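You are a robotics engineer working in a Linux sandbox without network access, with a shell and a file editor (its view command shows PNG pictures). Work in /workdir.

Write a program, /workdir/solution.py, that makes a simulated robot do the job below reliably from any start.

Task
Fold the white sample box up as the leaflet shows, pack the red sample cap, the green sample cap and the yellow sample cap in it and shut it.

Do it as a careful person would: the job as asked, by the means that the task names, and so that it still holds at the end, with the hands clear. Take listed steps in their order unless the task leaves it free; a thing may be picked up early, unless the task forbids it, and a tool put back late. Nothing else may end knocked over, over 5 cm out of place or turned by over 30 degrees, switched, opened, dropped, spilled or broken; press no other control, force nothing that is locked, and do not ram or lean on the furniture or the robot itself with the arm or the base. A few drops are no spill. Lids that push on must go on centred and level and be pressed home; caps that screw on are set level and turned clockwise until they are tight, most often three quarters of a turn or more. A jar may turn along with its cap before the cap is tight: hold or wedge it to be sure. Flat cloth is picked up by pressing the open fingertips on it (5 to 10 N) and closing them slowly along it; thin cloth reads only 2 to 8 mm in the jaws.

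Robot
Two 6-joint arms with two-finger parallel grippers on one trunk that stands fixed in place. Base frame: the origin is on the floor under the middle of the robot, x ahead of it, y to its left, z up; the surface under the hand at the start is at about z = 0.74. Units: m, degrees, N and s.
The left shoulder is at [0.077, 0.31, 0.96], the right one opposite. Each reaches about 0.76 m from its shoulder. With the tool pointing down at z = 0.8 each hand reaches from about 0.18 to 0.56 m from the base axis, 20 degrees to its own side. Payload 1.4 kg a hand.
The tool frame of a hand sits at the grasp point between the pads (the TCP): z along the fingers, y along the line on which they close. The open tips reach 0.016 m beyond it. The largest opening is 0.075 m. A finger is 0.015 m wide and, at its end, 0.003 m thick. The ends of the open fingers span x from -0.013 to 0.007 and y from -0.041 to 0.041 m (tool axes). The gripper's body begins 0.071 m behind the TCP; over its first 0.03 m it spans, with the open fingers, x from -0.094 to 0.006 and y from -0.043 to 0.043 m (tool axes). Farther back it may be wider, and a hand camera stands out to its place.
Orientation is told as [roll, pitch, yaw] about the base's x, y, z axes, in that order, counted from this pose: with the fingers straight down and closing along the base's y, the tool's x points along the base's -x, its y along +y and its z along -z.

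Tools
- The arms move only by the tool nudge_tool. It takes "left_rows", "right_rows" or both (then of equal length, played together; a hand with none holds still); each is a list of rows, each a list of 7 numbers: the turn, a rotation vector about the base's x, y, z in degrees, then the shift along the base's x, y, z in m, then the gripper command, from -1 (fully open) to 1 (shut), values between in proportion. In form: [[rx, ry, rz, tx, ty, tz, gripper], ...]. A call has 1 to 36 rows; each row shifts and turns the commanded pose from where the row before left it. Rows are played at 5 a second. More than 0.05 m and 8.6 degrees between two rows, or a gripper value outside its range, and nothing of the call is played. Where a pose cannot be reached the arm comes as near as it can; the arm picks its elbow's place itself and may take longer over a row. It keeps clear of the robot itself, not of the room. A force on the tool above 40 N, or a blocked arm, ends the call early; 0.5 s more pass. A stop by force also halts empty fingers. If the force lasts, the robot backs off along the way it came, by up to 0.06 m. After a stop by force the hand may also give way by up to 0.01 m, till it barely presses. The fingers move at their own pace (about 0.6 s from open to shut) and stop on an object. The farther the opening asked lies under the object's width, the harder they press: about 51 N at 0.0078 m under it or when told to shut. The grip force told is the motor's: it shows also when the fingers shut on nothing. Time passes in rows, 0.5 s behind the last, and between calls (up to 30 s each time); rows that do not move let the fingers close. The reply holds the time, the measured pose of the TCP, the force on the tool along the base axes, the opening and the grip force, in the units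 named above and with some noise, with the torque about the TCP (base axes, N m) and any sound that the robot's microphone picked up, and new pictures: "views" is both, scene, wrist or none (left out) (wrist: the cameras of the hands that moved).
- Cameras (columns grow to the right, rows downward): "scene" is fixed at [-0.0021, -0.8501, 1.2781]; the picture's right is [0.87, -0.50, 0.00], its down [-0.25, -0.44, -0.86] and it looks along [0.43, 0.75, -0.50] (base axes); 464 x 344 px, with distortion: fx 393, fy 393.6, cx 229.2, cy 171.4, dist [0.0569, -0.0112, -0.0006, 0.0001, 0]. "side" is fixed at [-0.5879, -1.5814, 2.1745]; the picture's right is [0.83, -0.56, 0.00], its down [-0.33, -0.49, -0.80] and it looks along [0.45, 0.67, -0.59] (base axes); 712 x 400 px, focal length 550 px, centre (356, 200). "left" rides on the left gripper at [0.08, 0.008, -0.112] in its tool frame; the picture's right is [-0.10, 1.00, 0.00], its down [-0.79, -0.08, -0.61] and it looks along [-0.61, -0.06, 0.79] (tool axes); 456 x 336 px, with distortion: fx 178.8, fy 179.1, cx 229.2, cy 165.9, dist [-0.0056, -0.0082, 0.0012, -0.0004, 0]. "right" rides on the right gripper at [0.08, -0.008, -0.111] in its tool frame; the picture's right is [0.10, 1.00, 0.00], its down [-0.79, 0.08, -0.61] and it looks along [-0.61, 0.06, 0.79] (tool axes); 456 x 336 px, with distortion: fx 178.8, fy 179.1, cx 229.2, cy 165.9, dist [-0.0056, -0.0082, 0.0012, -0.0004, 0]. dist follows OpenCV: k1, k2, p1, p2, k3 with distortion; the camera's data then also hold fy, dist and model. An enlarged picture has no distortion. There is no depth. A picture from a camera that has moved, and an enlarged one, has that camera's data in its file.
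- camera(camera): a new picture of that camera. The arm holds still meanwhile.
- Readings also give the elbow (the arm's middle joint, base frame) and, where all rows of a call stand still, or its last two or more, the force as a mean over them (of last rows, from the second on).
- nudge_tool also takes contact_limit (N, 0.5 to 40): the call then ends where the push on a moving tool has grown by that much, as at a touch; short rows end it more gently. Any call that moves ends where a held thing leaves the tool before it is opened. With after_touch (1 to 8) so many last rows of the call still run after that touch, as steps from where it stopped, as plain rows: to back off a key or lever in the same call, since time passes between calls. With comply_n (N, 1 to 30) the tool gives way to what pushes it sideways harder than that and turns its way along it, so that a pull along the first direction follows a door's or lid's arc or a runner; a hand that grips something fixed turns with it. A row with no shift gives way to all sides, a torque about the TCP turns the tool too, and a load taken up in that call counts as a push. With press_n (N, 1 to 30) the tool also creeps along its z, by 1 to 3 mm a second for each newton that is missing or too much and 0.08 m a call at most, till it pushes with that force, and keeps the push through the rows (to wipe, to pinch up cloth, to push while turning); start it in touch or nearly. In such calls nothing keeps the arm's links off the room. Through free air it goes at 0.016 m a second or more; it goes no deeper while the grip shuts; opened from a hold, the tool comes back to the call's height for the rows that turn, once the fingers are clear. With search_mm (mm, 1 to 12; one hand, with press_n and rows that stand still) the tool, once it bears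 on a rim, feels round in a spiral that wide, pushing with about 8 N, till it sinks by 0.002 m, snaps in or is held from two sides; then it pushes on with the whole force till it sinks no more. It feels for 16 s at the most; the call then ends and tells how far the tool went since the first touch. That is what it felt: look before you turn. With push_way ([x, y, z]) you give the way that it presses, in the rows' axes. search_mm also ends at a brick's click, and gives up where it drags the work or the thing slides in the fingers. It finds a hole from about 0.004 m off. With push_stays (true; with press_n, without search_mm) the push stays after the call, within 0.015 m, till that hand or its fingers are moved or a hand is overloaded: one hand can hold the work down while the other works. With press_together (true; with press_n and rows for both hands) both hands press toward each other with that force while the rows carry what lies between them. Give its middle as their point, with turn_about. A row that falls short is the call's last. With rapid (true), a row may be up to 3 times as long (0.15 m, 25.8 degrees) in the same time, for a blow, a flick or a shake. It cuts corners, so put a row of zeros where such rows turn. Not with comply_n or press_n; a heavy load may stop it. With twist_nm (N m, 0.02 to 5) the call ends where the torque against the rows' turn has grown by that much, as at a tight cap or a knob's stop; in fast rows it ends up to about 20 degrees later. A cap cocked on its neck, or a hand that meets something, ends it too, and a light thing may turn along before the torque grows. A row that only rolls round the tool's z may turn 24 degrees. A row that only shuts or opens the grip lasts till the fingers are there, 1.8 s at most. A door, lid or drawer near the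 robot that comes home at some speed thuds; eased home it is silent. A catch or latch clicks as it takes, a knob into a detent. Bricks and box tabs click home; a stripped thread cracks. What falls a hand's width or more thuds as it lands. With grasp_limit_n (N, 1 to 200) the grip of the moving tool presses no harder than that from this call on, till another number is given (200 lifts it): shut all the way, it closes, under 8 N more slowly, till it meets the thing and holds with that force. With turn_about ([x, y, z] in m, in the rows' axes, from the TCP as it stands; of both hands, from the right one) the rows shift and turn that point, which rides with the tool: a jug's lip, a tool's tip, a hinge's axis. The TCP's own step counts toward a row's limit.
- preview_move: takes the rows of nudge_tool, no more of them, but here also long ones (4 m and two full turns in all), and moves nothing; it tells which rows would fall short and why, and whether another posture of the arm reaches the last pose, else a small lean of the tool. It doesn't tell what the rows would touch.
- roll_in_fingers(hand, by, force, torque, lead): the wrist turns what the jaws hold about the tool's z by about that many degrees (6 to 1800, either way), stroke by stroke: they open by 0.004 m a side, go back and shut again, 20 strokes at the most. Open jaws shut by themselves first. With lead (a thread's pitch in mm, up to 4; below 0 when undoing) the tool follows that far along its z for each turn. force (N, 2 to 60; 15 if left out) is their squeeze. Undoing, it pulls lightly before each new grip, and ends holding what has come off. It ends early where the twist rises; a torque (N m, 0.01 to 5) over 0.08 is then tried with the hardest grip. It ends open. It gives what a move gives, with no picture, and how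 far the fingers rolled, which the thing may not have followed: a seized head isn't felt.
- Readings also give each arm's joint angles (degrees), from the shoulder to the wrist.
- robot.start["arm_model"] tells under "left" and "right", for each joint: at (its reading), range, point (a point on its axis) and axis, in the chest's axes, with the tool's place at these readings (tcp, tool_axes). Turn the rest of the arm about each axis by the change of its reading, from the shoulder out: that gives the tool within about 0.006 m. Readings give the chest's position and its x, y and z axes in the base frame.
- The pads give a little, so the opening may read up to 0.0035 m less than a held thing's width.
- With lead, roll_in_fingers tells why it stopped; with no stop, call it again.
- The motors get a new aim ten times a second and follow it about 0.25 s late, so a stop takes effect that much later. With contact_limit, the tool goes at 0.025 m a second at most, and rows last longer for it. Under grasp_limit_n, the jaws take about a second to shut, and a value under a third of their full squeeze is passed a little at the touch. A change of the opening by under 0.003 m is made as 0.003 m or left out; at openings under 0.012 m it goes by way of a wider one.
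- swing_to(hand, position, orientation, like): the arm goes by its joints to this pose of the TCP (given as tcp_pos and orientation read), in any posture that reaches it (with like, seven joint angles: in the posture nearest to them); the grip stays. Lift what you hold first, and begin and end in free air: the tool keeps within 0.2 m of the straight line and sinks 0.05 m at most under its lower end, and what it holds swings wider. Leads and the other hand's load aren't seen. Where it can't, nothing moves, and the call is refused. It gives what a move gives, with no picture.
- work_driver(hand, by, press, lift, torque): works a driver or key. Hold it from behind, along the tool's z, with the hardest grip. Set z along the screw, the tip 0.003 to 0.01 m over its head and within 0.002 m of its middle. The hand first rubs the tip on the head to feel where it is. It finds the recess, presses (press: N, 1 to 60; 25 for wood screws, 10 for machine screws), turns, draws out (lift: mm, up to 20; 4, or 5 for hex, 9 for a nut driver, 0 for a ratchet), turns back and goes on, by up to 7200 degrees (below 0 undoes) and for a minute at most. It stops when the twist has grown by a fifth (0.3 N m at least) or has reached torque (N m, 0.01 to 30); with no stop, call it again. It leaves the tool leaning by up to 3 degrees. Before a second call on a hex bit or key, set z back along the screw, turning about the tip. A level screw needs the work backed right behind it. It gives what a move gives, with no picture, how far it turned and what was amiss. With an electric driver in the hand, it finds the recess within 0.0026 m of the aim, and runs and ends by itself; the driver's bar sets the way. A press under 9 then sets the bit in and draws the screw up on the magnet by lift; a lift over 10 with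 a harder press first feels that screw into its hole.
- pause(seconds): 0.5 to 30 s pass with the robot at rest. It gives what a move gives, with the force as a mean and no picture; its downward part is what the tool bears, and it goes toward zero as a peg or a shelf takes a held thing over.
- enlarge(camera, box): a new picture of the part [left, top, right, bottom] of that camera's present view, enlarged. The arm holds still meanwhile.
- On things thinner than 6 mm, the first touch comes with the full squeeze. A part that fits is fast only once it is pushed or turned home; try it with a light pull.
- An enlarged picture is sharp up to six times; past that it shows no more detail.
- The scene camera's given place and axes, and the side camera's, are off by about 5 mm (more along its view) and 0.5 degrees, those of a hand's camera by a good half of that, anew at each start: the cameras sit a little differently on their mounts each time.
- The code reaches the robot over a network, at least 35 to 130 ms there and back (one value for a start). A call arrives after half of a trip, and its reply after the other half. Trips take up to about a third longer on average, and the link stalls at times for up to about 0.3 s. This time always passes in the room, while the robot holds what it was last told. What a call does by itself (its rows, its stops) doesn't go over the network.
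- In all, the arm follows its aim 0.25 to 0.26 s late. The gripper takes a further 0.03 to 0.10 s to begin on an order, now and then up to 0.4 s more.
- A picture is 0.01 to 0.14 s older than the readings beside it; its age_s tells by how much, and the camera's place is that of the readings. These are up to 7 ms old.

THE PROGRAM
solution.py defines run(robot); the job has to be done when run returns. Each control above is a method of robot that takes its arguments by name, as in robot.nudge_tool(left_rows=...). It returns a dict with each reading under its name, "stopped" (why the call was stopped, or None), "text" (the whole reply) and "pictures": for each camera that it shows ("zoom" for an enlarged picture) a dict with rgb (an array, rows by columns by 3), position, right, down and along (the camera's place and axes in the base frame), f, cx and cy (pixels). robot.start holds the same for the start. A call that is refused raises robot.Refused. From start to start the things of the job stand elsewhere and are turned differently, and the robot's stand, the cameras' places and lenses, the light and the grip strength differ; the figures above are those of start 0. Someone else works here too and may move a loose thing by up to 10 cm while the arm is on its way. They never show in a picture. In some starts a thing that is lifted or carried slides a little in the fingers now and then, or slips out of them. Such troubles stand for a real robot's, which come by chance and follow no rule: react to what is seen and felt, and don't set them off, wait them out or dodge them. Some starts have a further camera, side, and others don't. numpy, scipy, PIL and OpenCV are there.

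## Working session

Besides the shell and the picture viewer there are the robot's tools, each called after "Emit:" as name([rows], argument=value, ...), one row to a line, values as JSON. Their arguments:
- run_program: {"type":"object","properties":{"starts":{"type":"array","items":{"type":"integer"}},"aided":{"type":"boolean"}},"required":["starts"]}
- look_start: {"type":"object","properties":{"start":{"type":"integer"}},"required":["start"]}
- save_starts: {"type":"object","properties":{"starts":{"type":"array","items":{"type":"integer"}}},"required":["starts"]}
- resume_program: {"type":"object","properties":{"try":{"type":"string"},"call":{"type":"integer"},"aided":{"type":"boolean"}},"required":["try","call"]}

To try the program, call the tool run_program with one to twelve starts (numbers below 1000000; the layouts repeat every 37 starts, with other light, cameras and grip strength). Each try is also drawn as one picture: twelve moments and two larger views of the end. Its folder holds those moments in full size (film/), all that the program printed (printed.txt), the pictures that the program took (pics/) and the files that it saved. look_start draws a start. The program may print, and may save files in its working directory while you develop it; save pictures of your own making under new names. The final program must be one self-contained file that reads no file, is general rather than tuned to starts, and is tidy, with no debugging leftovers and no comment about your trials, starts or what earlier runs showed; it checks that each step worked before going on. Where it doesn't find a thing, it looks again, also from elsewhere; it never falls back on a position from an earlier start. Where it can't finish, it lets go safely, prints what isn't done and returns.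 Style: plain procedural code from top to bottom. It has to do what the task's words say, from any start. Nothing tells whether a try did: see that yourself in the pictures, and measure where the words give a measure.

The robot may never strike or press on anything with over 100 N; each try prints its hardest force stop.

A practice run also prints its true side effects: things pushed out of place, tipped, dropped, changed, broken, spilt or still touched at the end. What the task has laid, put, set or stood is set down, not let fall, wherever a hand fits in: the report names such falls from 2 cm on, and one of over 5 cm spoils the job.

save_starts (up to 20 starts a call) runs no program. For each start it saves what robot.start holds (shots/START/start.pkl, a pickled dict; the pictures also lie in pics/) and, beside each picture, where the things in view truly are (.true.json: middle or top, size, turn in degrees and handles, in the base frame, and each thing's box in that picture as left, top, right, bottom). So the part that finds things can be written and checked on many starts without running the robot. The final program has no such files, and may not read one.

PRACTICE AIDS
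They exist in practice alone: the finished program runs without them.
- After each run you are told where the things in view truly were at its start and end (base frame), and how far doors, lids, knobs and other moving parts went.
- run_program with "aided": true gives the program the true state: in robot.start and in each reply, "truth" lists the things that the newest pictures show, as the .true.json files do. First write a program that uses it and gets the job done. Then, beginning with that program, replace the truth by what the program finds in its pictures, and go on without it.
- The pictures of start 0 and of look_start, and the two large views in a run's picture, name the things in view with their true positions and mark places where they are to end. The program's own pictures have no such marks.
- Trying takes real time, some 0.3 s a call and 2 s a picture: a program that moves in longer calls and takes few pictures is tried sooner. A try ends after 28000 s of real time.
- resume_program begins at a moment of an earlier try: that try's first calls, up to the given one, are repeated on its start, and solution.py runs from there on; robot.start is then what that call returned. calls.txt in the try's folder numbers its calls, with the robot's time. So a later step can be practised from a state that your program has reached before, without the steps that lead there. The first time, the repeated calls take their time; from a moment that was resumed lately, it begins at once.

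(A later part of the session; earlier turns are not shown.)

```bash
cd /workdir; cat src/d_table.py
```

```text
# ---------------------------------------------------------------- the table, and moving things about on it

def overlook(h, y, x=270):
    travel(h, from_table(vec(x, y, 205), POINTING_DOWN)._replace(w=75))
    return take_view(h)


def find_box(views):
    """Fit the box in the views where it was last known, or else wherever it is."""
    may_have_moved(12, 4)
    for yaws in (None, np.arange(0, 360, 5)):
        for view in views:
            if absorb(view) if yaws is None else search(view, yaws):
                return sum(absorb(v) for v in views if v is not view) + 1
    return 0


def placed(polygons, B):
    return draw([apply(B, P) for P in polygons], GRID[0, 0], GRID.shape[:2]) > 0


def near(point, mm):
    return norm(GRID - point[:2], axis=-1) < mm


def value_at(image, P):
    return sample(image, (P[..., :2] - GRID[0, 0])[..., ::-1] / CELL)


def distance_to(mask):
    return cv2.distanceTransform((mask == 0).astype(np.uint8), cv2.DIST_L2, 5) * CELL


def see_caps(views):
    """Take each cap's place from the view that shows it best; the colours that were seen."""
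    seen = []
    for colour in COLOURS:
        middle, share = max((find_cap(view, colour) for view in views), key=lambda found: found[1])
        if share > 0.45:
            S.caps[colour] = middle
            seen.append(colour)
    return seen


def survey():
    """Find the box, the caps, the table's edges and where it is bare."""
    views = [make_view(h, S.robot.start['pictures'][h]) for h in HANDS[::-1]]
    for x in (270, 340):
        views += [overlook('left', 330, x), overlook('right', -80, x), overlook('right', -330, x), overlook('left', 80, x)]
        if not find_box(views):
            continue
        card = placed(card_corners(S.angle), box_frame())
        bare = grown(card, 10) | (sum(from_above(view, view.brown) for view in views) > 0.5)
        bare = cv2.morphologyEx(bare.astype(np.uint8), cv2.MORPH_OPEN, np.ones((3, 3), np.uint8))
        labels = cv2.connectedComponents(bare)[1]
        S.bare = labels == np.median(labels[card])
        S.edge = np.median(GRID_X[S.bare.argmax(0)][S.bare.sum(0) > 30])
        S.right_end = np.median(GRID_Y[S.bare.argmax(1)][S.bare.sum(1) > 100])
        if len(see_caps(views)) == len(COLOURS):
            break
    else:
        raise Failed('the box and the three caps were not all found')
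    for middle in S.caps.values():
        S.bare |= near(middle, 52) & (GRID[..., 0] > S.edge)
    things = ~S.bare & (np.abs(GRID[..., 0] - S.edge - 160) < 145) & (GRID[..., 1] > 100)
    things = cv2.morphologyEx(things.astype(np.uint8), cv2.MORPH_OPEN, np.ones((5, 5), np.uint8))
    choose_spots(GRID_Y[things.any(0).argmax()])


def choose_spots(left_end):
    """Where the box is worked on. The near side lies either well on the table or well over its edge."""
    x = max(402, S.edge + 168) if S.edge < 258 else max(385, S.edge + 78)
    y = np.clip(S.right_end + 375, -175, -125)
    S.tray_spot, S.packing_spot = vec(x, y, 180), vec(x, y + 135, 180)
    S.lid_spot = vec(x, np.clip(left_end - 190, -15, 30), 180)


def is_at(spot, mm, degrees):
    return norm(S.estimate[:2] - spot[:2]) < mm and abs(wrap(S.estimate[2] - spot[2])) < degrees


def between(a, b, t):
    """A pose of the card on its way from a to b, turning about its middle."""
    middle = 80 * Y
    yaw = a[2] + t * wrap(b[2] - a[2])
    p = (1 - t) * apply(flat_frame(*a), middle) + t * apply(flat_frame(*b), middle) - rot(yaw * Z) @ middle
    return vec(*p[:2], yaw)


def stations(goal):
    """The poses by which the card gets to a goal; a wide turn is made over the table's front edge."""
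    start = S.estimate[:3].copy()
    turn = wrap(goal[2] - start[2])
    if abs(turn) < 60:
        return [start, goal]
    pivot = vec(max(310, S.edge + 65), -170)
    yaws = start[2] + np.linspace(0, turn, int(abs(turn) / 40) + 2)[:-1]
    return [start] + [vec(*(pivot - rot(yaw * Z) @ (80 * Y))[:2], yaw) for yaw in yaws] + [goal]


def needed_room():
    """Where no cap's middle may be: on the card's way to the spot for folding, and where the hands work there."""
    poses = stations(S.tray_spot)
    room = np.zeros(GRID.shape[:2], bool)
    for a, b in zip(poses, poses[1:]):
        for t in np.linspace(0, 1, 8):
            room |= placed(card_corners(S.angle), flat_frame(*between(a, b, t)))
    lanes = [np.array([(-x, y, 0), (x, y, 0), (x, 400, 0), (-x, 400, 0)]) for x, y in ((205, -200), (135, -275))]
    return grown(room, CAP_RADIUS + 15) | placed(lanes, flat_frame(*S.tray_spot))


def from_shoulder(h, P):
    return norm(P[..., :2] - S.arm[h].points[0][:2], axis=-1)


def toward_shoulder(h, P, turn=0, lean=0):
    """An orientation in the base frame with the camera toward the shoulder, turned from there, leaning its way."""
    d = S.arm[h].points[0][:2] - P[:2]
    return rot((np.degrees(np.arctan2(d[1], d[0])) + turn) * Z) @ pointing(0, (lean, 0))


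def drag_points(a, b):
    """A point of the card for each hand that lies flat on the table and within reach at both poses."""
    F = panel_frames(S.angle)
    P = np.array([(x, y, 3) for x in np.arange(-120, 121, 20) for y in np.arange(-180, 341, 20)], float)
    flat = [(P[:, :2] @ p.normals.T < p.offsets - 8).all(1) for n, p in CARD.items() if F[n][2, 2] > 0.998]
    P = P[np.any(flat, 0)]
    if len(flat) < len(CARD):
        P = P[(np.abs(P[:, 0]) < 25) & (np.abs(np.abs(P[:, 1]) - 91) > 45)]
    ends = np.array([apply(flat_frame(*pose), P) for pose in (a, b)])
    off = ((ends[..., 0] < S.edge + 25) | (ends[..., 1] < S.right_end + 25)).any(0)
    cost = {}
    for h in HANDS:
        far = from_shoulder(h, ends)
        cost[h] = (np.maximum(far - 470, 0) + 2 * np.maximum(260 - far, 0)).max(0) + 1000 * (off | (far > 640).any(0))
    apart = norm(P[:, None] - P, axis=-1)
    beside = (ends[:, :, None, 1] - ends[:, None, :, 1]).min(0)
    total = (cost['left'][:, None] + cost['right'] + 0.3 * np.maximum(330 - apart, 0)
             + 3 * np.maximum(180 - apart, 0) + 3 * np.maximum(130 - beside, 0))
    i, j = np.unravel_index(total.argmin(), total.shape)
    if total[i, j] > 500:
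        raise Failed('the hands cannot reach the card to move it')
    return {'left': P[i], 'right': P[j]}


def drag(goal, force=7):
    """Slide the card over the table under a fingertip of each hand."""
    points, poses = drag_points(S.estimate[:3], goal), {}
    for h in HANDS:
        release(h)
    for h, P in points.items():
        ends = np.array([apply(flat_frame(*pose), P) for pose in (S.estimate[:3], goal)])
        lean = np.interp(from_shoulder(h, ends).max(), [440, 640], [0, 32])
        poses[h] = toward_shoulder(h, ends.mean(0), 0, lean)
    for h in HANDS[::-1]:
        hold(h, points[h], box_frame()[:3, :3].T @ poses[h], force)
    start, goals = S.estimate[:3].copy(), {h: [] for h in HANDS}
    ways = {h: apply(flat_frame(*goal), P) - apply(flat_frame(*start), P) for h, P in points.items()}
    for t in np.linspace(0, 1, int(max(map(norm, ways.values())) / 10) + 2):
        S.estimate[:3] = between(start, goal, t)
        B = box_frame()[:3, :3].T
        for h in HANDS:
            S.holding[h] = Aim(points[h], B @ poses[h], F=force * (0.35 * B @ unit(ways[h]) - Z))
            goals[h].append(command(h, S.holding[h]))
    may_have_moved(8, 2)
    play(goals, wait=1)
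    for h in HANDS:
        learn(h, S.holding[h], 0.8)
    play({h: [command(h, S.holding[h])] for h in HANDS}, step=6, wait=1)
    for h in HANDS:
        forget(h)
    aims, S.holding = S.holding, dict.fromkeys(HANDS)
    for part in (lambda a: a._replace(F=-force * Z), lambda a: shifted(a, 0), lambda a: shifted(a, 90 * Z)):
        play({h: [command(h, part(a))] for h, a in aims.items()})
    look('right')


def carry(goal):
    """Slide the folded tray by its front wall."""
    park('right')
    a = Aim(vec(0, -88.3, 30), pointing(0, (10, -3)), 36)
    travel('left', shifted(a, 60 * Z))
    look('left')
    settle('left', shifted(a, 40 * Z))
    move('left', a, wait=1)
    a = a._replace(w=0)
    move('left', a, wait=5, grasp_limit_n=20)
    if not 4 < opening('left') < 16:
        raise Mishap('the front wall is not in the jaws')
    start, goals = S.estimate[:3].copy(), []
    for t in np.linspace(0, 1, 8)[1:]:
        S.estimate[:3] = start + t * vec(*(goal - start)[:2], wrap(goal[2] - start[2]))
        goals.append(command('left', a._replace(F=-Z)))
    may_have_moved(5, 3)
    play({'left': goals}, step=15, wait=1)
    settle('left', a)
    a = a._replace(w=36)
    move('left', a, wait=3, grasp_limit_n=200)
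    move('left', shifted(a, 70 * Z))
    look('left')


def obstacles(but):
    """Distances to all that stands on the table but one cap, and to what is taller than a cap."""
    tall = cv2.morphologyEx((~S.bare & (GRID[..., 0] > S.edge + 10)).astype(np.uint8), cv2.MORPH_OPEN, np.ones((3, 3), np.uint8))
    tall = (tall > 0) | placed([P for P in card_corners(S.angle) if P[:, 2].max() > 25], box_frame())
    caps = [near(middle, CAP_RADIUS) for colour, middle in S.caps.items() if colour != but]
    return distance_to(np.any(caps + [tall], 0)), distance_to(tall)


def cap_grip(colour, middle, z, lean):
    """The aim round a cap at that place with the most room for the fingers; None where it is out of reach."""
    low, tall = obstacles(colour)
    best, most = None, -np.inf
    for turn in range(-90, 91, 10):
        a = from_table(vec(*middle, z), toward_shoulder('left', middle, turn, lean))
        P = apply(wanted_pose(a), np.vstack([finger_points(72), CAMERA_BODY])) - S.estimate[3] * Z
        room = min(value_at(low, P[P[:, 2] < 32]).min(), value_at(tall, P[P[:, 2] < 64]).min(), 22) - abs(turn) / 15
        if room > most and in_reach('left', a) and in_reach('left', shifted(a, 75 * Z)):
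            best, most = a, room
    return best


def see_cap(colour, *aims):
    """Where a cap is now, seen with the left hand from these aims in turn or else from above the table."""
    for a in aims:
        travel('left', a)
        if colour in see_caps([take_view('left')]):
            return S.caps[colour]
    for x, y in ((270, S.caps[colour][1]), (270, 300), (340, 60), (400, 200), (300, -60)):
        if colour in see_caps([overlook('left', np.clip(y, -60, 380), x)]):
            return S.caps[colour]
    raise Failed('the %s cap is nowhere to be seen' % colour)


def hover(colour, grip):
    """Bring the hand over a cap until the cap is seen where the hand is; `grip` gives the aim for a place."""
    for _ in range(4):
        before = S.caps[colour]
        a = grip(before)
        if a is None:
            raise Mishap('the %s cap is out of reach' % colour)
        if norm(see_cap(colour, shifted(a, 70 * Z)) - before) < 12:
            return a._replace(P=a.P + box_frame()[:3, :3].T @ vec(*(S.caps[colour] - before)))
    raise Mishap('the %s cap is not where it was seen' % colour)


def pull_cap(colour):
    """Draw a far cap nearer with a fingertip inside it."""
    def inside(middle):
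        d = unit(vec(*(S.arm['left'].points[0][:2] - middle)))
        for lean in range(20, 56, 5):
            R = rot(lean * np.cross(Z, d)) @ toward_shoulder('left', middle, 90)
            a = from_table(vec(*middle, 3) - 8 * d, R)
            if in_reach('left', a) and in_reach('left', shifted(a, 70 * Z)):
                return a

    a = hover(colour, inside)
    middle, room = S.caps[colour], obstacles(colour)[0]
    ways = np.array([length * vec(*cos_sin(turn)) for turn in range(90, 271, 10) for length in range(30, 181, 15)])
    gaps = value_at(room, vec(*middle) + ways[:, None] * np.linspace(0.3, 1, 8)[:, None]).min(1) - CAP_RADIUS
    way = ways[(np.maximum(from_shoulder('left', vec(*middle) + ways), 520) - 12 * np.minimum(gaps, 15)
                + 0.1 * norm(ways, axis=1)).argmin()]
    d = box_frame()[:3, :3].T @ way
    settle('left', shifted(a, 35 * Z))
    move('left', a._replace(F=-2 * Z), step=8, wait=1)
    move('left', a._replace(P=a.P + d, F=unit(d) - 2 * Z), step=10, wait=1)
    move('left', shifted(a, d), shifted(a, d + 70 * Z), step=12)
    S.caps[colour] = middle + way[:2]


def move_cap(colour, place, height):
    """Take a cap, carry it at that height to the place that `place()` gives, and set it down."""
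    if from_shoulder('left', S.caps[colour]) > 590:
        return pull_cap(colour)
    goal, floor = place()
    lean = np.interp(max(from_shoulder('left', p) for p in (S.caps[colour], goal)), [430, 590], [6, 25])
    a = hover(colour, lambda middle: cap_grip(colour, middle, 7, lean))._replace(w=75)
    goal, floor = place()
    b = cap_grip(colour, goal, 7 + floor, lean)
    if b is None:
        raise Mishap('the place for the %s cap is out of reach' % colour)
    settle('left', shifted(a, 32 * Z))
    move('left', a, step=10, wait=1)
    move('left', a._replace(w=0), wait=6, grasp_limit_n=12)
    if not 50 < opening('left') < 63:
        raise Mishap('the %s cap is not in the jaws' % colour)
    move('left', shifted(a, height * Z)._replace(w=0), step=15)
    travel('left', shifted(b, height * Z), clear=height)
    S.caps[colour] = goal
    settle('left', shifted(b, max(32, height - 25) * Z))
    settle('left', shifted(b, 8 * Z), times=1, step=10)
    move('left', b._replace(F=-Z), step=4, wait=1)
    b = b._replace(w=70)
    move('left', b, wait=3, grasp_limit_n=200)
    move('left', shifted(b, 75 * Z), step=15)
    see_caps([take_view('left')])


def caps_in_the_way():
    room = needed_room()
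    return [colour for colour, middle in S.caps.items() if value_at(room, middle) > 0.5]


def put_aside(colour):
    def place():
        gap = np.minimum(obstacles(colour)[0], GRID[..., 0] - S.edge + 15) - CAP_RADIUS
        far = from_shoulder('left', GRID)
        cost = (0.1 * norm(GRID - S.caps[colour], axis=-1) - np.minimum(gap, 35) + 10 * np.maximum(12 - gap, 0)
                + 0.5 * np.maximum(far - 480, 0) + np.maximum(270 - far, 0) + 1000 * (grown(needed_room(), 12) | ~S.bare))
        if cost.min() > 200:
            raise Failed('there is no room to put the %s cap aside' % colour)
        return GRID[np.unravel_index(cost.argmin(), cost.shape)], 0

    move_cap(colour, place, 36)
```

```bash
cd /workdir; cat src/e_fold.py; cat src/f_lid.py
```

```text
# ---------------------------------------------------------------- folding the tray

def outward(name):
    return vec(*-CARD[name].normals[0])


def known(*names):
    return not any(n in S.unknown for n in names)


def crease(h, name, C, L, R0, top=30):
    """Pin the card behind a flat panel's hinge with one fingertip, pinch the panel's edge and tilt it up."""
    d, w = outward(name), min(75, L + 26)

    def aim(x, z, tilt, w, force=0, jaws=None, share=0.):
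        R = rot(tilt * np.cross(d, Z)) @ R0
        tip = fingertip(R, -d, w)
        at = tip * [1, 1 - 2 * share, 1]
        return Aim(C + x * d + z * Z + R @ (at - tip), R, w if jaws is None else jaws, -force * Z, at)

    x = L + 6 - w
    travel(h, aim(x, 70, -2.5, w))
    look(h)
    settle(h, aim(x, 13, -2.5, w), step=25)
    move(h, aim(x, 3, -2.5, w, 2, share=0.5), step=3, wait=1)
    move(h, aim(x, 3, -2.5, w, 21, share=0.3), wait=1)
    expect(name, 13, anywhere=(0, 40))
    move(h, aim(x, 3, -2.5, w, 21, 0, 0.3), wait=7, grasp_limit_n=14)
    w = opening(h)
    x = (where(h, fingertip(R0, -d, w)) - C) @ d
    forget(h)
    move(h, *[aim(x, 3, tilt, w, 21, 0) for tilt in np.linspace(-1, top, 9)], step=30, turn=5, wait=1)
    move(h, aim(x, 3, top, w, 6, 75), step=40, wait=1)
    move(h, aim(x - 8, 12, top, w, 0, 75), aim(x - 8, 30, 10, 75), aim(x, 70, 0, 75), grasp_limit_n=200)
    may_have_moved(8, 3)
    look(h)


def overhangs(name, C, L):
    return apply(box_frame(), C + L * outward(name))[0] < S.edge


def can_be_lifted(name, C, L):
    """A panel's edge has to stand well out over the table's, or lie well on the table and clear of the robot."""
    x = apply(box_frame(), C + L * outward(name))[0]
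    return x < S.edge - 6 or x > max(S.edge + 16, 252) or S.angle[name] > 25


def push_over(h, name, C, L, R, w, end, forces=(), dwell=0):
    """Lift a panel by its edge with a finger's pad, fold it over to `end` and press the fold down."""
    d, r = outward(name), L - 10
    at = fingertip(R, d, w)

    def aim(x, z, F=vec()):
        return Aim(C + x * d + z * Z, R, w, F, at)

    def arc(angle):
        c, s = cos_sin(angle)
        if angle > 90:
            return aim(r * c + 3 * s, 3 + r * s - 3 * c, np.interp(angle, [60, 160], [175, 215]) / r * (c * Z - s * d))
        F = np.interp(angle, [start, 40, 60, 85], [0, 1.5, 1.5, 0]) * Z - np.interp(angle, [60, 75], [5.5, 4.5]) * d
        return aim(L * c + 3 * s - 0.75, L * s - np.interp(angle, [55, 75, 90], [under, under + 3, 9]), F)

    c, s = cos_sin(S.angle[name])
    travel(h, aim(L * c + 12, max(70, L * s + 25)))
    look(h)
    start, (c, s) = S.angle[name], cos_sin(S.angle[name])
    under = 11 if overhangs(name, C, L) else min(11, L * s - 3)
    move(h, aim(L * c + 10, L * s + 12))
    settle(h, aim(L * c + 8, L * s - under + 1), step=12)
    move(h, aim(L * c, L * s - under, -5.5 * d), step=12, wait=1)
    expect(name, 0.57 * end, anywhere=(0, 130))
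    if start < 55:
        move(h, *map(arc, np.linspace(start, 62, 11)[1:]), wait=1)
    trace(h, [arc(a) for a in np.linspace(end, 76, int((end - 76) / 14) + 1)[::-1] if a > start], gain=0.5, most=30)
    forget(h)
    for force in forces:
        z = max((where(h, at) - C)[2] - 5, 6)
        move(h, aim(2 - r, z, -force * (Z + 0.15 * d)), step=15, wait=1)
    if dwell:
        call('pause', seconds=dwell)
    back = [aim(r * c + 3, r * s + 6) for c, s in zip(*cos_sin(np.linspace(160 if forces else end, 90, 5)))]
    move(h, *back, aim(15, r + 5), aim(20, 85))


def pass_behind(h, x):
    """Take the hand round the back of the other one when it changes sides."""
    if where(h)[0] * x < 0 and S.holding[other(h)]:
        y = S.holding[other(h)].P[1] + 165
        for side in (-x, x):
            move(h, Aim(vec(side / 2, y, 100), pointing(90, (0, 15)), S.sent[h][1]), step=35)


def fold_side(s, effort):
    name, C, L = ('side', s), vec(86.4 * s, 50), 51.6
    go_to(S.tray_spot, 25, 8, lambda: can_be_lifted(name, C, L))
    hold('left', vec(0 if s > 0 else 35, -52, 3), pointing(0, (12, -28)))
    pass_behind('right', C[0])
    if S.angle[name] < 9 and not overhangs(name, C, L):
        crease('right', name, C, L, pointing(90, (0, 10)))
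        if S.angle[name] < 9 or not known(name):
            raise Mishap('the side did not come up')
    for t in (1, -1):
        expect(('ear', s, t), S.angle['ear', s, t], 1)
    push_over('right', name, C, L, pointing(90, (0, 20), (5 * s, 0)), 75, 135, (11, 17, 23 + 2 * effort), 1 + 4 * effort)
    expect(name, 90, anywhere=(0, 130))
    for t in (1, -1):
        expect(('ear', s, t), -39, anywhere=(-70, 30))
    look('right')


def finger_points(w):
    return np.vstack([A[:4] * t + A[4:] * (1 - t) for A in hand_parts(w)[:4] for t in np.linspace(0, 1, 8)])


def ear_hand(s, t):
    """The hand that works at a corner of the tray and its orientation there; the other one holds the floor down."""
    go_to(S.tray_spot, 30, 10)
    if t > 0:
        release('right')
        hold('left', vec(35, -52, 3), pointing(0, (12, -28)))
        return 'right', pointing(295, (0, 20))
    if not S.holding['right']:
        park('left')
    hold('right', vec(0, 30, 3), pointing(0, (0, 20)))
    return 'left', pointing(45, (0, -20)) if s > 0 else pointing(55, (18, -25))


def fold_ear(s, t, effort):
    """Sweep an ear round with the shut fingers, till it lies nearly against its side."""
    name, (h, R) = ('ear', s, t), ear_hand(s, t)
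    fingers = (finger_points(0) - TIP) @ R.T
    fingers = fingers[fingers[:, 2] < 26]

    def aim(angle, more=0., force=0.):
        side = 90 - 13 * np.clip(angle / 90 - 1, 0, 1) ** 1.5
        F = panel_frames({**S.angle, ('side', s): side, name: angle})[name]
        off = (fingers @ F[:3, 2]).max() + more
        return Aim(apply(F, (112.4 * s, 134.2 * t, -off)), R, 0, force * F[:3, 2])

    travel(h, shifted(aim(S.angle[name], 15), 50 * Z))
    look(h)
    start = S.angle[name]
    settle(h, shifted(aim(start, 15), 40 * Z), times=1)
    move(h, aim(start, 15))
    expect(name, 90, anywhere=(-60, 130))
    expect(('side', s), 80, 8)
    angles = [*np.linspace(178, start + 10, int((178 - start) / 25) + 1)[::-1], 178]
    trace(h, [aim(a, 0, np.interp(a, [-40, 178], [0.3, 1.8 + 0.4 * effort])) for a in angles], most=30)
    if effort:
        call('pause', seconds=3 * effort)
    forget(h)
    move(h, *map(aim, np.linspace(158, 80, 4)), shifted(aim(75), 55 * Z))
    look(h)


def stand_side(s, effort):
    """Push a side that leans outward upright."""
    h, R = ear_hand(s, -1)
    out = Aim(vec(118 * s, -60 if s > 0 else -75, 38), R)
    travel(h, shifted(out, 50 * Z))
    expect(('side', s), 91, 5)
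    move(h, out, Aim(out.P - (26 + 5 * effort) * s * X, R, F=-2.5 * s * X), wait=1)
    move(h, out, shifted(out, 55 * Z))
    look(h)


def crease_inner(effort):
    go_to(S.tray_spot, 30, 10)
    park('left')
    release('right')
    crease('right', 'inner', vec(45 - 90 * (effort % 2), -149.6), 50.4, pointing(0), 33)
    move('right', Aim(vec(0, -100, 120), pointing(0, (0, 20))), step=30)


def raise_front(effort):
    """Lift the front wall by the edge of the inner wall, so that it stays half up."""
    h, R, L = ear_hand(1, -1)[0], pointing(0, (10, 0), (0, -12)), 104
    at = fingertip(R, -Y, 60)

    def aim(y, z, F=vec()):
        return Aim(vec(0, -91.6 - y, z), R, 60, F, at)

    def arc(angle):
        c, s = cos_sin(angle)
        F = 2.4 * min(1, (angle - 7) / 15) * vec(0, s, c) + np.interp(angle, [20, 60], [4, 0]) * vec(0, c, -s)
        return aim(L * c, L * s - np.interp(angle, [7, 45, 100], [10, 12, 25]), F)

    travel(h, aim(L + 10, 70))
    look(h)
    settle(h, aim(L + 9, 4), step=15)
    move(h, aim(L, 3, 4 * Y), step=12, wait=1)
    expect('front', 42, anywhere=(0, 80))
    expect('top', 2, 5)
    expect('inner', 15, 6)
    for first, last in ((7, 35), (35, 65), (65, 95)):
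        move(h, *map(arc, np.linspace(first, last, 5)[1:]), wait=1)
        learn(h, arc(last), most=30)
    forget(h)
    move(h, aim(70, 75), aim(90, 75), aim(100, 115))
    look(h)


def roll_front(effort):
    """Push the front wall upright with one finger, roll the inner wall over it with the other, and work the tabs home."""
    h = ear_hand(1, -1)[0]

    def aim(y, z, lean, w, forward=0., up=0.):
        R = pointing(0, (15, 0), (0, -lean))
        return Aim(vec(0, y, z), R, w, vec(0, forward, up), fingertip(R, Y, w))

    def arc(angle):
        (c, s), force = cos_sin(angle), np.interp(angle, [40, 60, 92], [0, 2.5, 4])
        return aim(-91.6 - 38 * c - 3 * s, 2 + 38 * s - 3 * c, np.interp(angle, [30, 90], [45, 60]), 0, force * s, force * c)

    travel(h, aim(-200, 95, 45, 0))
    look(h)
    move(h, aim(-180, 40, 45, 0))
    settle(h, aim(-140, 18, 45, 0), times=1)
    expect('front', 90, anywhere=(0, 100))
    expect('top', 81, anywhere=(-10, 110))
    expect('inner', 98, anywhere=(0, 120))
    over = [(-95, 52, 62, 19, 3.2, 1.5), (-86, 68, 62, 34, 2.6, 1.5), (-76, 82, 62, 50, 2.2, 1), (-68, 87, 60, 56, 2.2, -1),
            (-60, 81, 53, 58, 2.5, -2.5), (-55, 72, 45, 57, 2.7, -3.2), (-52, 62, 36, 54, 2.8, -3.7),
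            (-51, 53, 27, 50, 3, -3.8), (-52, 44, 18, 46, 3.5, -3.5)]
    trace(h, [*map(arc, (45, 60, 75, 88)), *(aim(*p) for p in over)], most=50)
    move(h, aim(-55, 34, 10, 43, 2, -3.5), aim(-57, 21, 3, 40, 0, -3), step=10, wait=1)
    forget(h)
    clicks = S.clicks
    move(h, aim(-80, 18, 0, 12, 0, -2)._replace(w=0), steady=False, step=4, wait=5, grasp_limit_n=25)
    for lean in (-8, 10, -8, 10, 0) * 3:
        move(h, aim(-86, 15, lean, 0, 0, -2), steady=False, turn=4, wait=1, grasp_limit_n=30)
        if S.clicks > clicks:
            break
    move(h, aim(-72, 18, 0, 32), steady=False, wait=2, grasp_limit_n=200)
    move(h, aim(-72, 100, 0, 32))
    if S.clicks > clicks:
        for name, angle in (('front', 90), ('top', 81), ('inner', 98)):
            expect(name, angle, 2)
            del S.unknown[name]
    look(h)


def front_locked():
    return known('front', 'top', 'inner') and S.angle['front'] > 82 and S.angle['top'] + S.angle['inner'] > 160


def go_to(spot, mm, degrees, suits=lambda: True):
    for moves_left in (3, 2, 1, 0):
        if is_at(spot, mm, degrees) and suits():
            return
        if moves_left and front_locked():
            carry(spot)
        elif moves_left:
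            for goal in stations(spot)[1:]:
                drag(goal)
    raise Mishap('the box did not get to its place')


# ---------------------------------------------------------------- packing, and the lid

PLACES = (vec(0, 42), vec(-36, -20), vec(36, -20))


def in_box(colour):
    return apply(inv(box_frame()), vec(*S.caps[colour]))[:2]


def is_packed(colour):
    x, y = in_box(colour)
    return abs(x) < 46 and -42 < y < 60


def pack(colour, effort):
    def place():
        others = [in_box(c) for c in COLOURS if c != colour]
        P = next(P for P in PLACES + (vec(),) if all(norm(P[:2] - other_cap) > 60 for other_cap in others) or not P.any())
        return apply(box_frame(), P)[:2], 3

    park('right')
    move_cap(colour, place, 68)


def fold_wing(s, effort):
    name, C, L = ('wing', s), vec(82 * s, 276), 43.5
    go_to(S.lid_spot, 25, 8, lambda: can_be_lifted(name, C, L))
    hold('left', vec(0 if s > 0 else 30, 174, 3), pointing(0, (12, -30)))
    pass_behind('right', C[0])
    if S.angle[name] < 9 and not overhangs(name, C, L):
        crease('right', name, C, L, pointing(90, (0, 10)), 28)
        if S.angle[name] < 9 or not known(name):
            raise Mishap('the wing did not come up')
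    push_over('right', name, C, L, pointing(90, (0, 20), (5 * s, 0)), 60, 160, (7 + 2 * effort,), 1 + 3 * effort)
    look('right')


def fold_flap(effort):
    C, L = vec(0, 316), 43
    go_to(S.lid_spot, 30, 10)
    move('right', Aim(vec(0, 340, 110), pointing(60, (0, 15)), 75), step=35)
    hold('left', vec(5, 188, 3), pointing(0, (12, -34)), 16)
    if S.angle['flap'] < 9:
        crease('right', 'flap', C, L, pointing(0), 28)
        if S.angle['flap'] < 9 or not known('flap'):
            raise Mishap('the flap did not come up')
    push_over('right', 'flap', C, L, pointing(0, (0, 8)), 35, 125 + 10 * effort)
    look('right')


def across(angle):
    return vec(0, *cos_sin(angle))


def on_lid(angle, along, off=0.):
    """A point along the lid, and off its inner face, when back wall and lid together have turned by that angle."""
    return vec(0, 91.6, 1.5) + 51 * across(min(90, 0.84 * angle)) + along * across(angle) + off * across(angle + 90)


def lid_angle():
    return S.angle['back'] + S.angle['lid']


def steady_tray():
    """Rest the left hand's fingers on the front wall, out of the lid's way."""
    a = Aim(vec(0, -85, 55), pointing(90, (0, -43)), at=vec(-18, 0, 3))
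    release('left')
    travel('left', shifted(a, 50 * Z))
    look('left')
    settle('left', shifted(a, 10 * Z))
    move('left', a._replace(F=-2 * Z), step=4, wait=1)
    move('left', a._replace(F=vec(0, 1.5, -11)), step=15, wait=1)


def lift_lid(effort):
    """Raise the lid by its flap, so that it stays off the table."""
    def aim(angle, w=0, force=0.):
        R = pointing(0, (min(25, 0.6 * angle), 0), (0, 90 - 0.8 * angle - S.angle['flap']))
        return Aim(on_lid(angle, 173.4) + 24 * across(angle + S.angle['flap']), R, w, force * across(angle + 90))

    start = lid_angle()
    travel('right', shifted(aim(start, 36), 55 * Z))
    look('right')
    settle('right', shifted(aim(start, 36), 35 * across(start + S.angle['flap'])), times=1)
    move('right', aim(start, 36), wait=1)
    move('right', aim(start), wait=5, grasp_limit_n=12)
    if not 0.3 < opening('right') < 9:
        raise Mishap('the flap is not in the jaws')
    expect('back', 10, anywhere=(0, 60))
    expect('lid', 3, anywhere=(-20, 40))
    move('right', *[aim(a, 0, 0.7) for a in np.linspace(start, 55, 9)[1:]], wait=15)
    move('right', *map(aim, (44, 33, 22)), wait=1)
    move('right', aim(22, 40), wait=2, grasp_limit_n=200)
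    move('right', shifted(aim(22, 40), 45 * across(22 + S.angle['flap'])))
    look('right')


def swing_lid():
    """Push the lid over from behind; the hand opens as it goes, so that one finger stays behind the back wall."""
    def aim(angle):
        R, w = pointing(0, (0, np.interp(angle, [50, 110], [45, 25]))), np.interp(angle, [55, 110], [0, 54])
        along = np.interp(angle, [50, 120], [150, 48])
        P = on_lid(angle, along, -4) if angle > 45 else on_lid(angle, 173.4) - 45 * across(45) - 5 * across(135)
        way = across(angle + 90 if angle < 120 else np.interp(angle, [120, 140], [235, 265]))
        return Aim(P, R, w, np.interp(angle, [0, 90, 180], [40, 120, 190]) / along * way, fingertip(R, -Y, w))

    edge = Aim(vec(0, 316), pointing(0, (0, 45)))
    travel('right', shifted(edge, vec(0, 45, 72)))
    settle('right', shifted(edge, vec(0, 20, 6.5)))
    move('right', shifted(edge, vec(0, -20, 5.5)), step=10, wait=1)
    expect('back', 50, anywhere=(0, 100))
    expect('lid', 50, anywhere=(-10, 100))
    trace('right', map(aim, (25, 45, 65, 85, 103, 120, 133, 145, 154)), gain=0.6, most=30)


def tuck():
    """Bend the flap in between the left hand's fingers and lower the lid, while the right hand backs the box."""
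    def aim(angle, w, lean, forward=0., down=0.):
        R = pointing(0, (8, 0), (0, -lean))
        return Aim(on_lid(angle, 148.4, -2), R, w, vec(0, forward, -down), fingertip(R, Y, w))

    def behind(force):
        return Aim(vec(0, 95, 42), pointing(0, (0, 25)), F=-force * Y)

    forget('left')
    move('left', *[Aim(vec(0, y, z), pointing(90, (0, -43)), at=vec(6, 0, 16)) for y, z in ((-66, 63), (-66, 70), (-140, 80))])
    travel('left', shifted(aim(146, 52, 15), vec(0, -60, 15)))
    settle('left', aim(146, 52, 15))
    move('left', aim(157, 52, 15, 0, 1.2), step=10, wait=1)
    forget('right')
    move('right', shifted(behind(0), vec(0, 15, 48)), shifted(behind(0), 13 * Y))
    settle('right', shifted(behind(0), 7 * Y), times=1)
    for *step, back in ((157, 44, 18, 2, 1.5, 2), (157, 39, 25, 4, 2.5, 4), (166, 39, 25, 4, 2.5, 4), (175, 39, 25, 4, 2.5, 4),
                        (176, 55, 10, 0, 1.5, 0), (181, 60, 5, 0, 3, 0.5), (181, 60, 5, 0, 9, 2)):
        play({'left': [command('left', aim(*step))], 'right': [command('right', behind(back))]}, step=10, wait=1)
    call('pause', seconds=5)
    move('right', shifted(behind(0), vec(0, 35, 8)), shifted(behind(0), vec(0, 55, 90)))
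    move('left', aim(178, 60, 5), aim(174, 60, 5), step=4, wait=1)
    move('left', aim(150, 60, 5))
    expect('back', 88, anywhere=(30, 100))
    expect('lid', 90, anywhere=(20, 100))
    look('left')


def shut_lid(effort):
    go_to(S.lid_spot, 30, 10)
    steady_tray()
    if lid_angle() < 8:
        lift_lid(effort)
    swing_lid()
    tuck()
```

```bash
cd /workdir; cat src/z_run.py; cat dev/build.py; cat dev/hook.py 2>/dev/null; ls dev; ls runs/075_start2
```

```text
# ---------------------------------------------------------------- the job

def begin(robot):
    S.__dict__.clear()
    S.robot, S.reading, S.clicks = robot, robot.start, 0
    S.arm = {h: arm_model(robot.start, h) for h in HANDS}
    S.sent = {h: (read_pose(h), 75) for h in HANDS}
    S.bias = {h: np.zeros(6) for h in HANDS}
    S.holding, S.held_at = dict.fromkeys(HANDS), None
    S.mount, S.mounts_seen = {}, {h: [] for h in HANDS}
    S.estimate = np.r_[400, 0, 180, TABLE_Z, np.zeros(48)].astype(float)
    S.cov = np.diag(np.r_[100, 100, 30, 6, ARM_SPREAD, ARM_SPREAD] ** 2)
    S.angle, S.doubt, S.unknown = dict.fromkeys(HINGES, 0.), dict.fromkeys(HINGES, 0.), {}
    S.edge, S.caps = 0, {}


def recover():
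    """Free both hands and see afresh where the box and the caps are."""
    back_off()
    y = S.estimate[1]
    views = [overlook('left', 330), overlook('right', np.clip(y - 60, -330, -80)), overlook('right', -380),
             overlook('left', np.clip(y + 150, 0, 200))]
    if not find_box(views):
        raise Mishap('the box is not seen')
    see_caps(views)


def achieve(what, done, action, *arguments, tries=4):
    """Do a step, with more effort each time, until its result is seen."""
    upset = False
    for effort in range(tries + 1):
        try:
            if upset:
                recover()
            upset = False
            if done():
                return
            if effort < tries:
                action(*arguments, min(effort, 2))
        except Mishap as trouble:
            print('Trouble before %s: %s' % (what, trouble))
            upset = True
    raise Failed('could not see to it that ' + what)


def folded(name, least):
    return lambda: known(name) and S.angle[name] >= least


def clear_caps():
    achieve('the caps are out of the way', lambda: not caps_in_the_way(), lambda _: put_aside(caps_in_the_way()[0]), tries=8)


def do_job():
    survey()
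    clear_caps()
    achieve('the card lies where it is folded', lambda: is_at(S.tray_spot, 12, 4), lambda _: go_to(S.tray_spot, 12, 4))
    for s in (1, -1):
        achieve('a side is up', folded(('side', s), 86), fold_side, s)
    for s in (-1, 1):
        achieve('a back ear is in', folded(('ear', s, 1), 78), fold_ear, s, 1)
    achieve('the inner wall is off the table', folded('inner', 9), crease_inner)
    for s in (-1, 1):
        achieve('a front ear is in', folded(('ear', s, -1), 84), fold_ear, s, -1)
    for s in (1, -1):
        achieve('a side is upright', folded(('side', s), 88), stand_side, s)
    achieve('the front wall is up', folded('front', 30), raise_front)
    achieve('the tabs are locked', front_locked, roll_front)
    achieve('the tray stands by the caps', lambda: is_at(S.packing_spot, 25, 10), lambda _: go_to(S.packing_spot, 25, 10))
    for colour in COLOURS:
        achieve('the %s cap is packed' % colour, lambda: is_packed(colour), pack, colour, tries=6)
    for s in (1, -1):
        achieve('a wing is up', folded(('wing', s), 90), fold_wing, s)
    achieve('the flap is up', folded('flap', 60), fold_flap)
    achieve('the lid is shut', lambda: known('back', 'lid') and lid_angle() > 170, shut_lid, tries=1)


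def run(robot):
    begin(robot)
    try:
        do_job()
        print('The box is folded, packed and shut.')
    except (Failed, Mishap) as trouble:
        print('The job is not finished:', trouble)
    back_off()
"""build.py [final] | [last=N] [from=RUN:STEP] [quiet] [extra=file]"""
import sys,glob,pickle
src=''.join(open(f).read() for f in sorted(glob.glob('/workdir/src/*.py')))
A=dict((a.split('=')+[1])[:2] for a in sys.argv[1:])
if 'final' not in A:
    run,step=A.get('from',':0').split(':')
    if run:
        run=glob.glob('/workdir/runs/%s*'%run)[0].split('/')[-1]
        print('resume',run,'call',pickle.load(open('/workdir/runs/%s/ck.pkl'%run,'rb'))[int(step)]['n'])
    src+='\nFROM_RUN,FROM_STEP,LAST_STEP,VERBOSE=%r,%s,%s,%s\n'%(run,step,A.get('last',99),'quiet' not in A)+open('/workdir/dev/hook.py').read()
    if 'extra' in A: src+=open(A['extra']).read()
compile(src,'solution.py','exec'); open('/workdir/solution.py','w').write(src)


# ================================================================ DEV HOOK (not part of the final program)
import pickle as _pk, sys as _sys, time as _time, os as _os, traceback as _tb
np.set_printoptions(suppress=True, linewidth=220)
D = SimpleNamespace(n=0, truth=None, log=open('log.txt', 'w'), ck={}, views=[], step=0, rows=[])
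def P_(*a): print(*a); L_(*a)
def L_(*a): print(*a, file=D.log); D.log.flush()
_SHORT = {('side', 1): 'rs', ('side', -1): 'ls', ('ear', 1, -1): 'rfe', ('ear', 1, 1): 'rbe', ('ear', -1, -1): 'lfe', ('ear', -1, 1): 'lbe',
          'front': 'fw', 'top': 'wt', 'inner': 'iw', 'back': 'bw', 'lid': 'l', 'flap': 'lf', ('wing', 1): 'rlw', ('wing', -1): 'llw'}
def _truth(r):
    if 'truth' not in r: return None
    L = r['truth'] if isinstance(r['truth'], list) else r['truth']['things']
    return {''.join(w[0] for w in t['name'].replace('white sample box', '').split()) if 'white sample box' in t['name'] else t['name']: t for t in L}
def _stack():
    return '/'.join(f.name for f in _tb.extract_stack()[:-2] if f.name in globals() and f.name[0] != '_' and f.name not in ('run', 'do_job', 'achieve', 'call', 'play', 'move'))
_call = call
def call(name, **kw):
    r = _call(name, **kw); D.n += 1
    D.rows.append((D.n, name, _stack(), {k: v for k, v in kw.items()}, {k: v for k, v in r.items() if k not in ('pictures', 'text', 'truth')}, S.estimate.copy(), dict(S.angle), dict(S.sent)))
    if 'truth' in r: D.truth = _truth(r)
    if r.get('stopped'): P_('#%d STOP' % D.n, _stack(), r['stopped'][:90])
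    for k in r:
        if 'heard' in k: P_('#%d HEARD' % D.n, _stack(), r[k])
        if 'reach' in k: P_('#%d REACH' % D.n, _stack(), k[:50], str(r[k])[:110])
    if name == 'nudge_tool':
        L_('  #%d' % D.n, _stack(), *['%s %s w%.0f F%s' % (h[0], where(h).round(0), opening(h), (np.array(r[h + '_contact_force']) @ box_frame()[:3, :3]).round(0)) for h in HANDS if h + '_rows' in kw])
    return r
_learn = learn
def learn(h, a, *k, **kw):
    L_('     lag', h[0], (a.P - where(h, a.at)).round(1), 'aim', a.P.round(0)); return _learn(h, a, *k, **kw)
def state(T=None):
    out = 'box %.0f,%.0f,%.0f' % (*S.estimate[:2], S.estimate[2] % 360)
    if T and '' in T: out += ' (%.0f,%.0f,%.0f)' % (*np.array(T['']['centre'][:2]) * 1000, T['']['yaw'] % 360)
    for n, k in _SHORT.items():
        t = T.get(k, {}).get('now') if T else None
        if abs(S.angle[n]) > 1 or n in S.unknown or (t is not None and abs(t) > 1):
            out += ' %s=%.0f%s%s' % (k, S.angle[n], '?' * (n in S.unknown), '' if t is None or abs(t - S.angle[n]) < 2.5 else '(%.0f)' % t)
    return out
_make_view = make_view
def make_view(h, picture):
    v = _make_view(h, picture); v.truth = D.truth; v.n = D.n; v.picture = picture; v.reading = {k: x for k, x in S.reading.items() if k not in ('pictures', 'text', 'truth')}
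    D.views.append(dict(n=D.n, h=h, picture={k: x for k, x in picture.items() if k != 'rgb'} | dict(png=cv2.imencode('.png', picture['rgb'])[1]), reading=v.reading, truth=D.truth, stack=_stack(), S=_snap())); return v
_fit_card = fit_card
def fit_card(*a, **k):
    D.fit = _fit_card(*a, **k); return D.fit
_absorb = absorb
def absorb(view):
    ok = _absorb(view); L_('#%d SEE' % view.n, view.h[0], _stack(), 'ok' if ok else 'NO', '%d/%.2f' % (D.fit.hits, D.fit.share), state(view.truth)); return ok
_see_caps = see_caps
def see_caps(views):
    seen = _see_caps(views); T = views[-1].truth or {}
    L_('#%d CAPS' % D.n, *['%s %s%s' % (c, S.caps[c].round(0), (np.array(T[c + ' sample cap']['centre'][:2]) * 1000).round(0) if c + ' sample cap' in T else '') for c in seen]); return seen
def _snap(): return _pk.dumps({k: v for k, v in S.__dict__.items() if k not in ('robot', 'reading', 'holding', 'bare')} | dict(holding={h: a and tuple(a) for h, a in S.holding.items()}))
_achieve = achieve
def achieve(what, done, action, *a, **k):
    D.step += 1
    if D.step < FROM_STEP: return
    if D.step > LAST_STEP: raise SystemExit
    D.ck[D.step] = dict(n=D.n, S=_snap(), bare=S.bare, reading={k: x for k, x in S.reading.items() if k not in ('pictures', 'text', 'truth')})
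    n = D.n; L_('==== step', D.step, 'call', D.n, what); count = [0]
    def act(*x): count[0] += 1; return action(*x)
    try: _achieve(what, done, act, *a, **k)
    finally: (P_ if VERBOSE or count[0] > 1 else L_)('%d@%d %s x%d:' % (D.step, n, what, count[0]), state(D.truth))
_survey = survey
def survey():
    if FROM_STEP: return
    _survey(); P_('edge %.0f right %.0f' % (S.edge, S.right_end), S.tray_spot, S.lid_spot, state(D.truth), {c: m.round(0).tolist() for c, m in S.caps.items()})
_begin = begin
def begin(robot):
    if not FROM_STEP:
        D.truth = _truth(robot.start); return _begin(robot)
    k = _pk.load(open('/workdir/runs/%s/ck.pkl' % FROM_RUN, 'rb')); D.ck = {i: v for i, v in k.items() if i < FROM_STEP}; k = k[FROM_STEP]
    S.__dict__.update(_pk.loads(k['S'])); S.holding = {h: a and Aim(*a) for h, a in S.holding.items()}
    S.robot, S.reading, S.bare, D.n = robot, k['reading'], k['bare'], k['n']
_run = run
def run(robot):
    try: _run(robot)
    except SystemExit: pass
    finally:
        _pk.dump(D.ck, open('ck.pkl', 'wb')); _pk.dump(D.rows, open('rows.pkl', 'wb')); _pk.dump(D.views, open('views.pkl', 'wb'))
        P_('calls', D.n, 'clock', S.reading['clock'])
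L.py
base.py
body.pkl
build.py
chk.py
dry.py
e1.py
e10.py
e11.py
e12.py
e13.py
e14.py
e15.py
e2.py
e3.py
e4.py
e5.py
e6.py
e7.py
e8.py
e9.py
fit11.pkl
fit2.pkl
fit7.pkl
fitkp.py
geo.py
hook.py
kin.py
lay.py
lib.py
mont.py
ops.py
ov.py
sub.py
t1.py
t2.py
t3.py
t4.py
t5.py
t6.py
t7.py
t8.py
top.npy
v0.py
v1.py
v2.py
v3.py
v4.py
v5.py
vis.py
calls.txt
ck.pkl
film.png
log.txt
printed.txt
rows.pkl
solution.py
views.pkl
```

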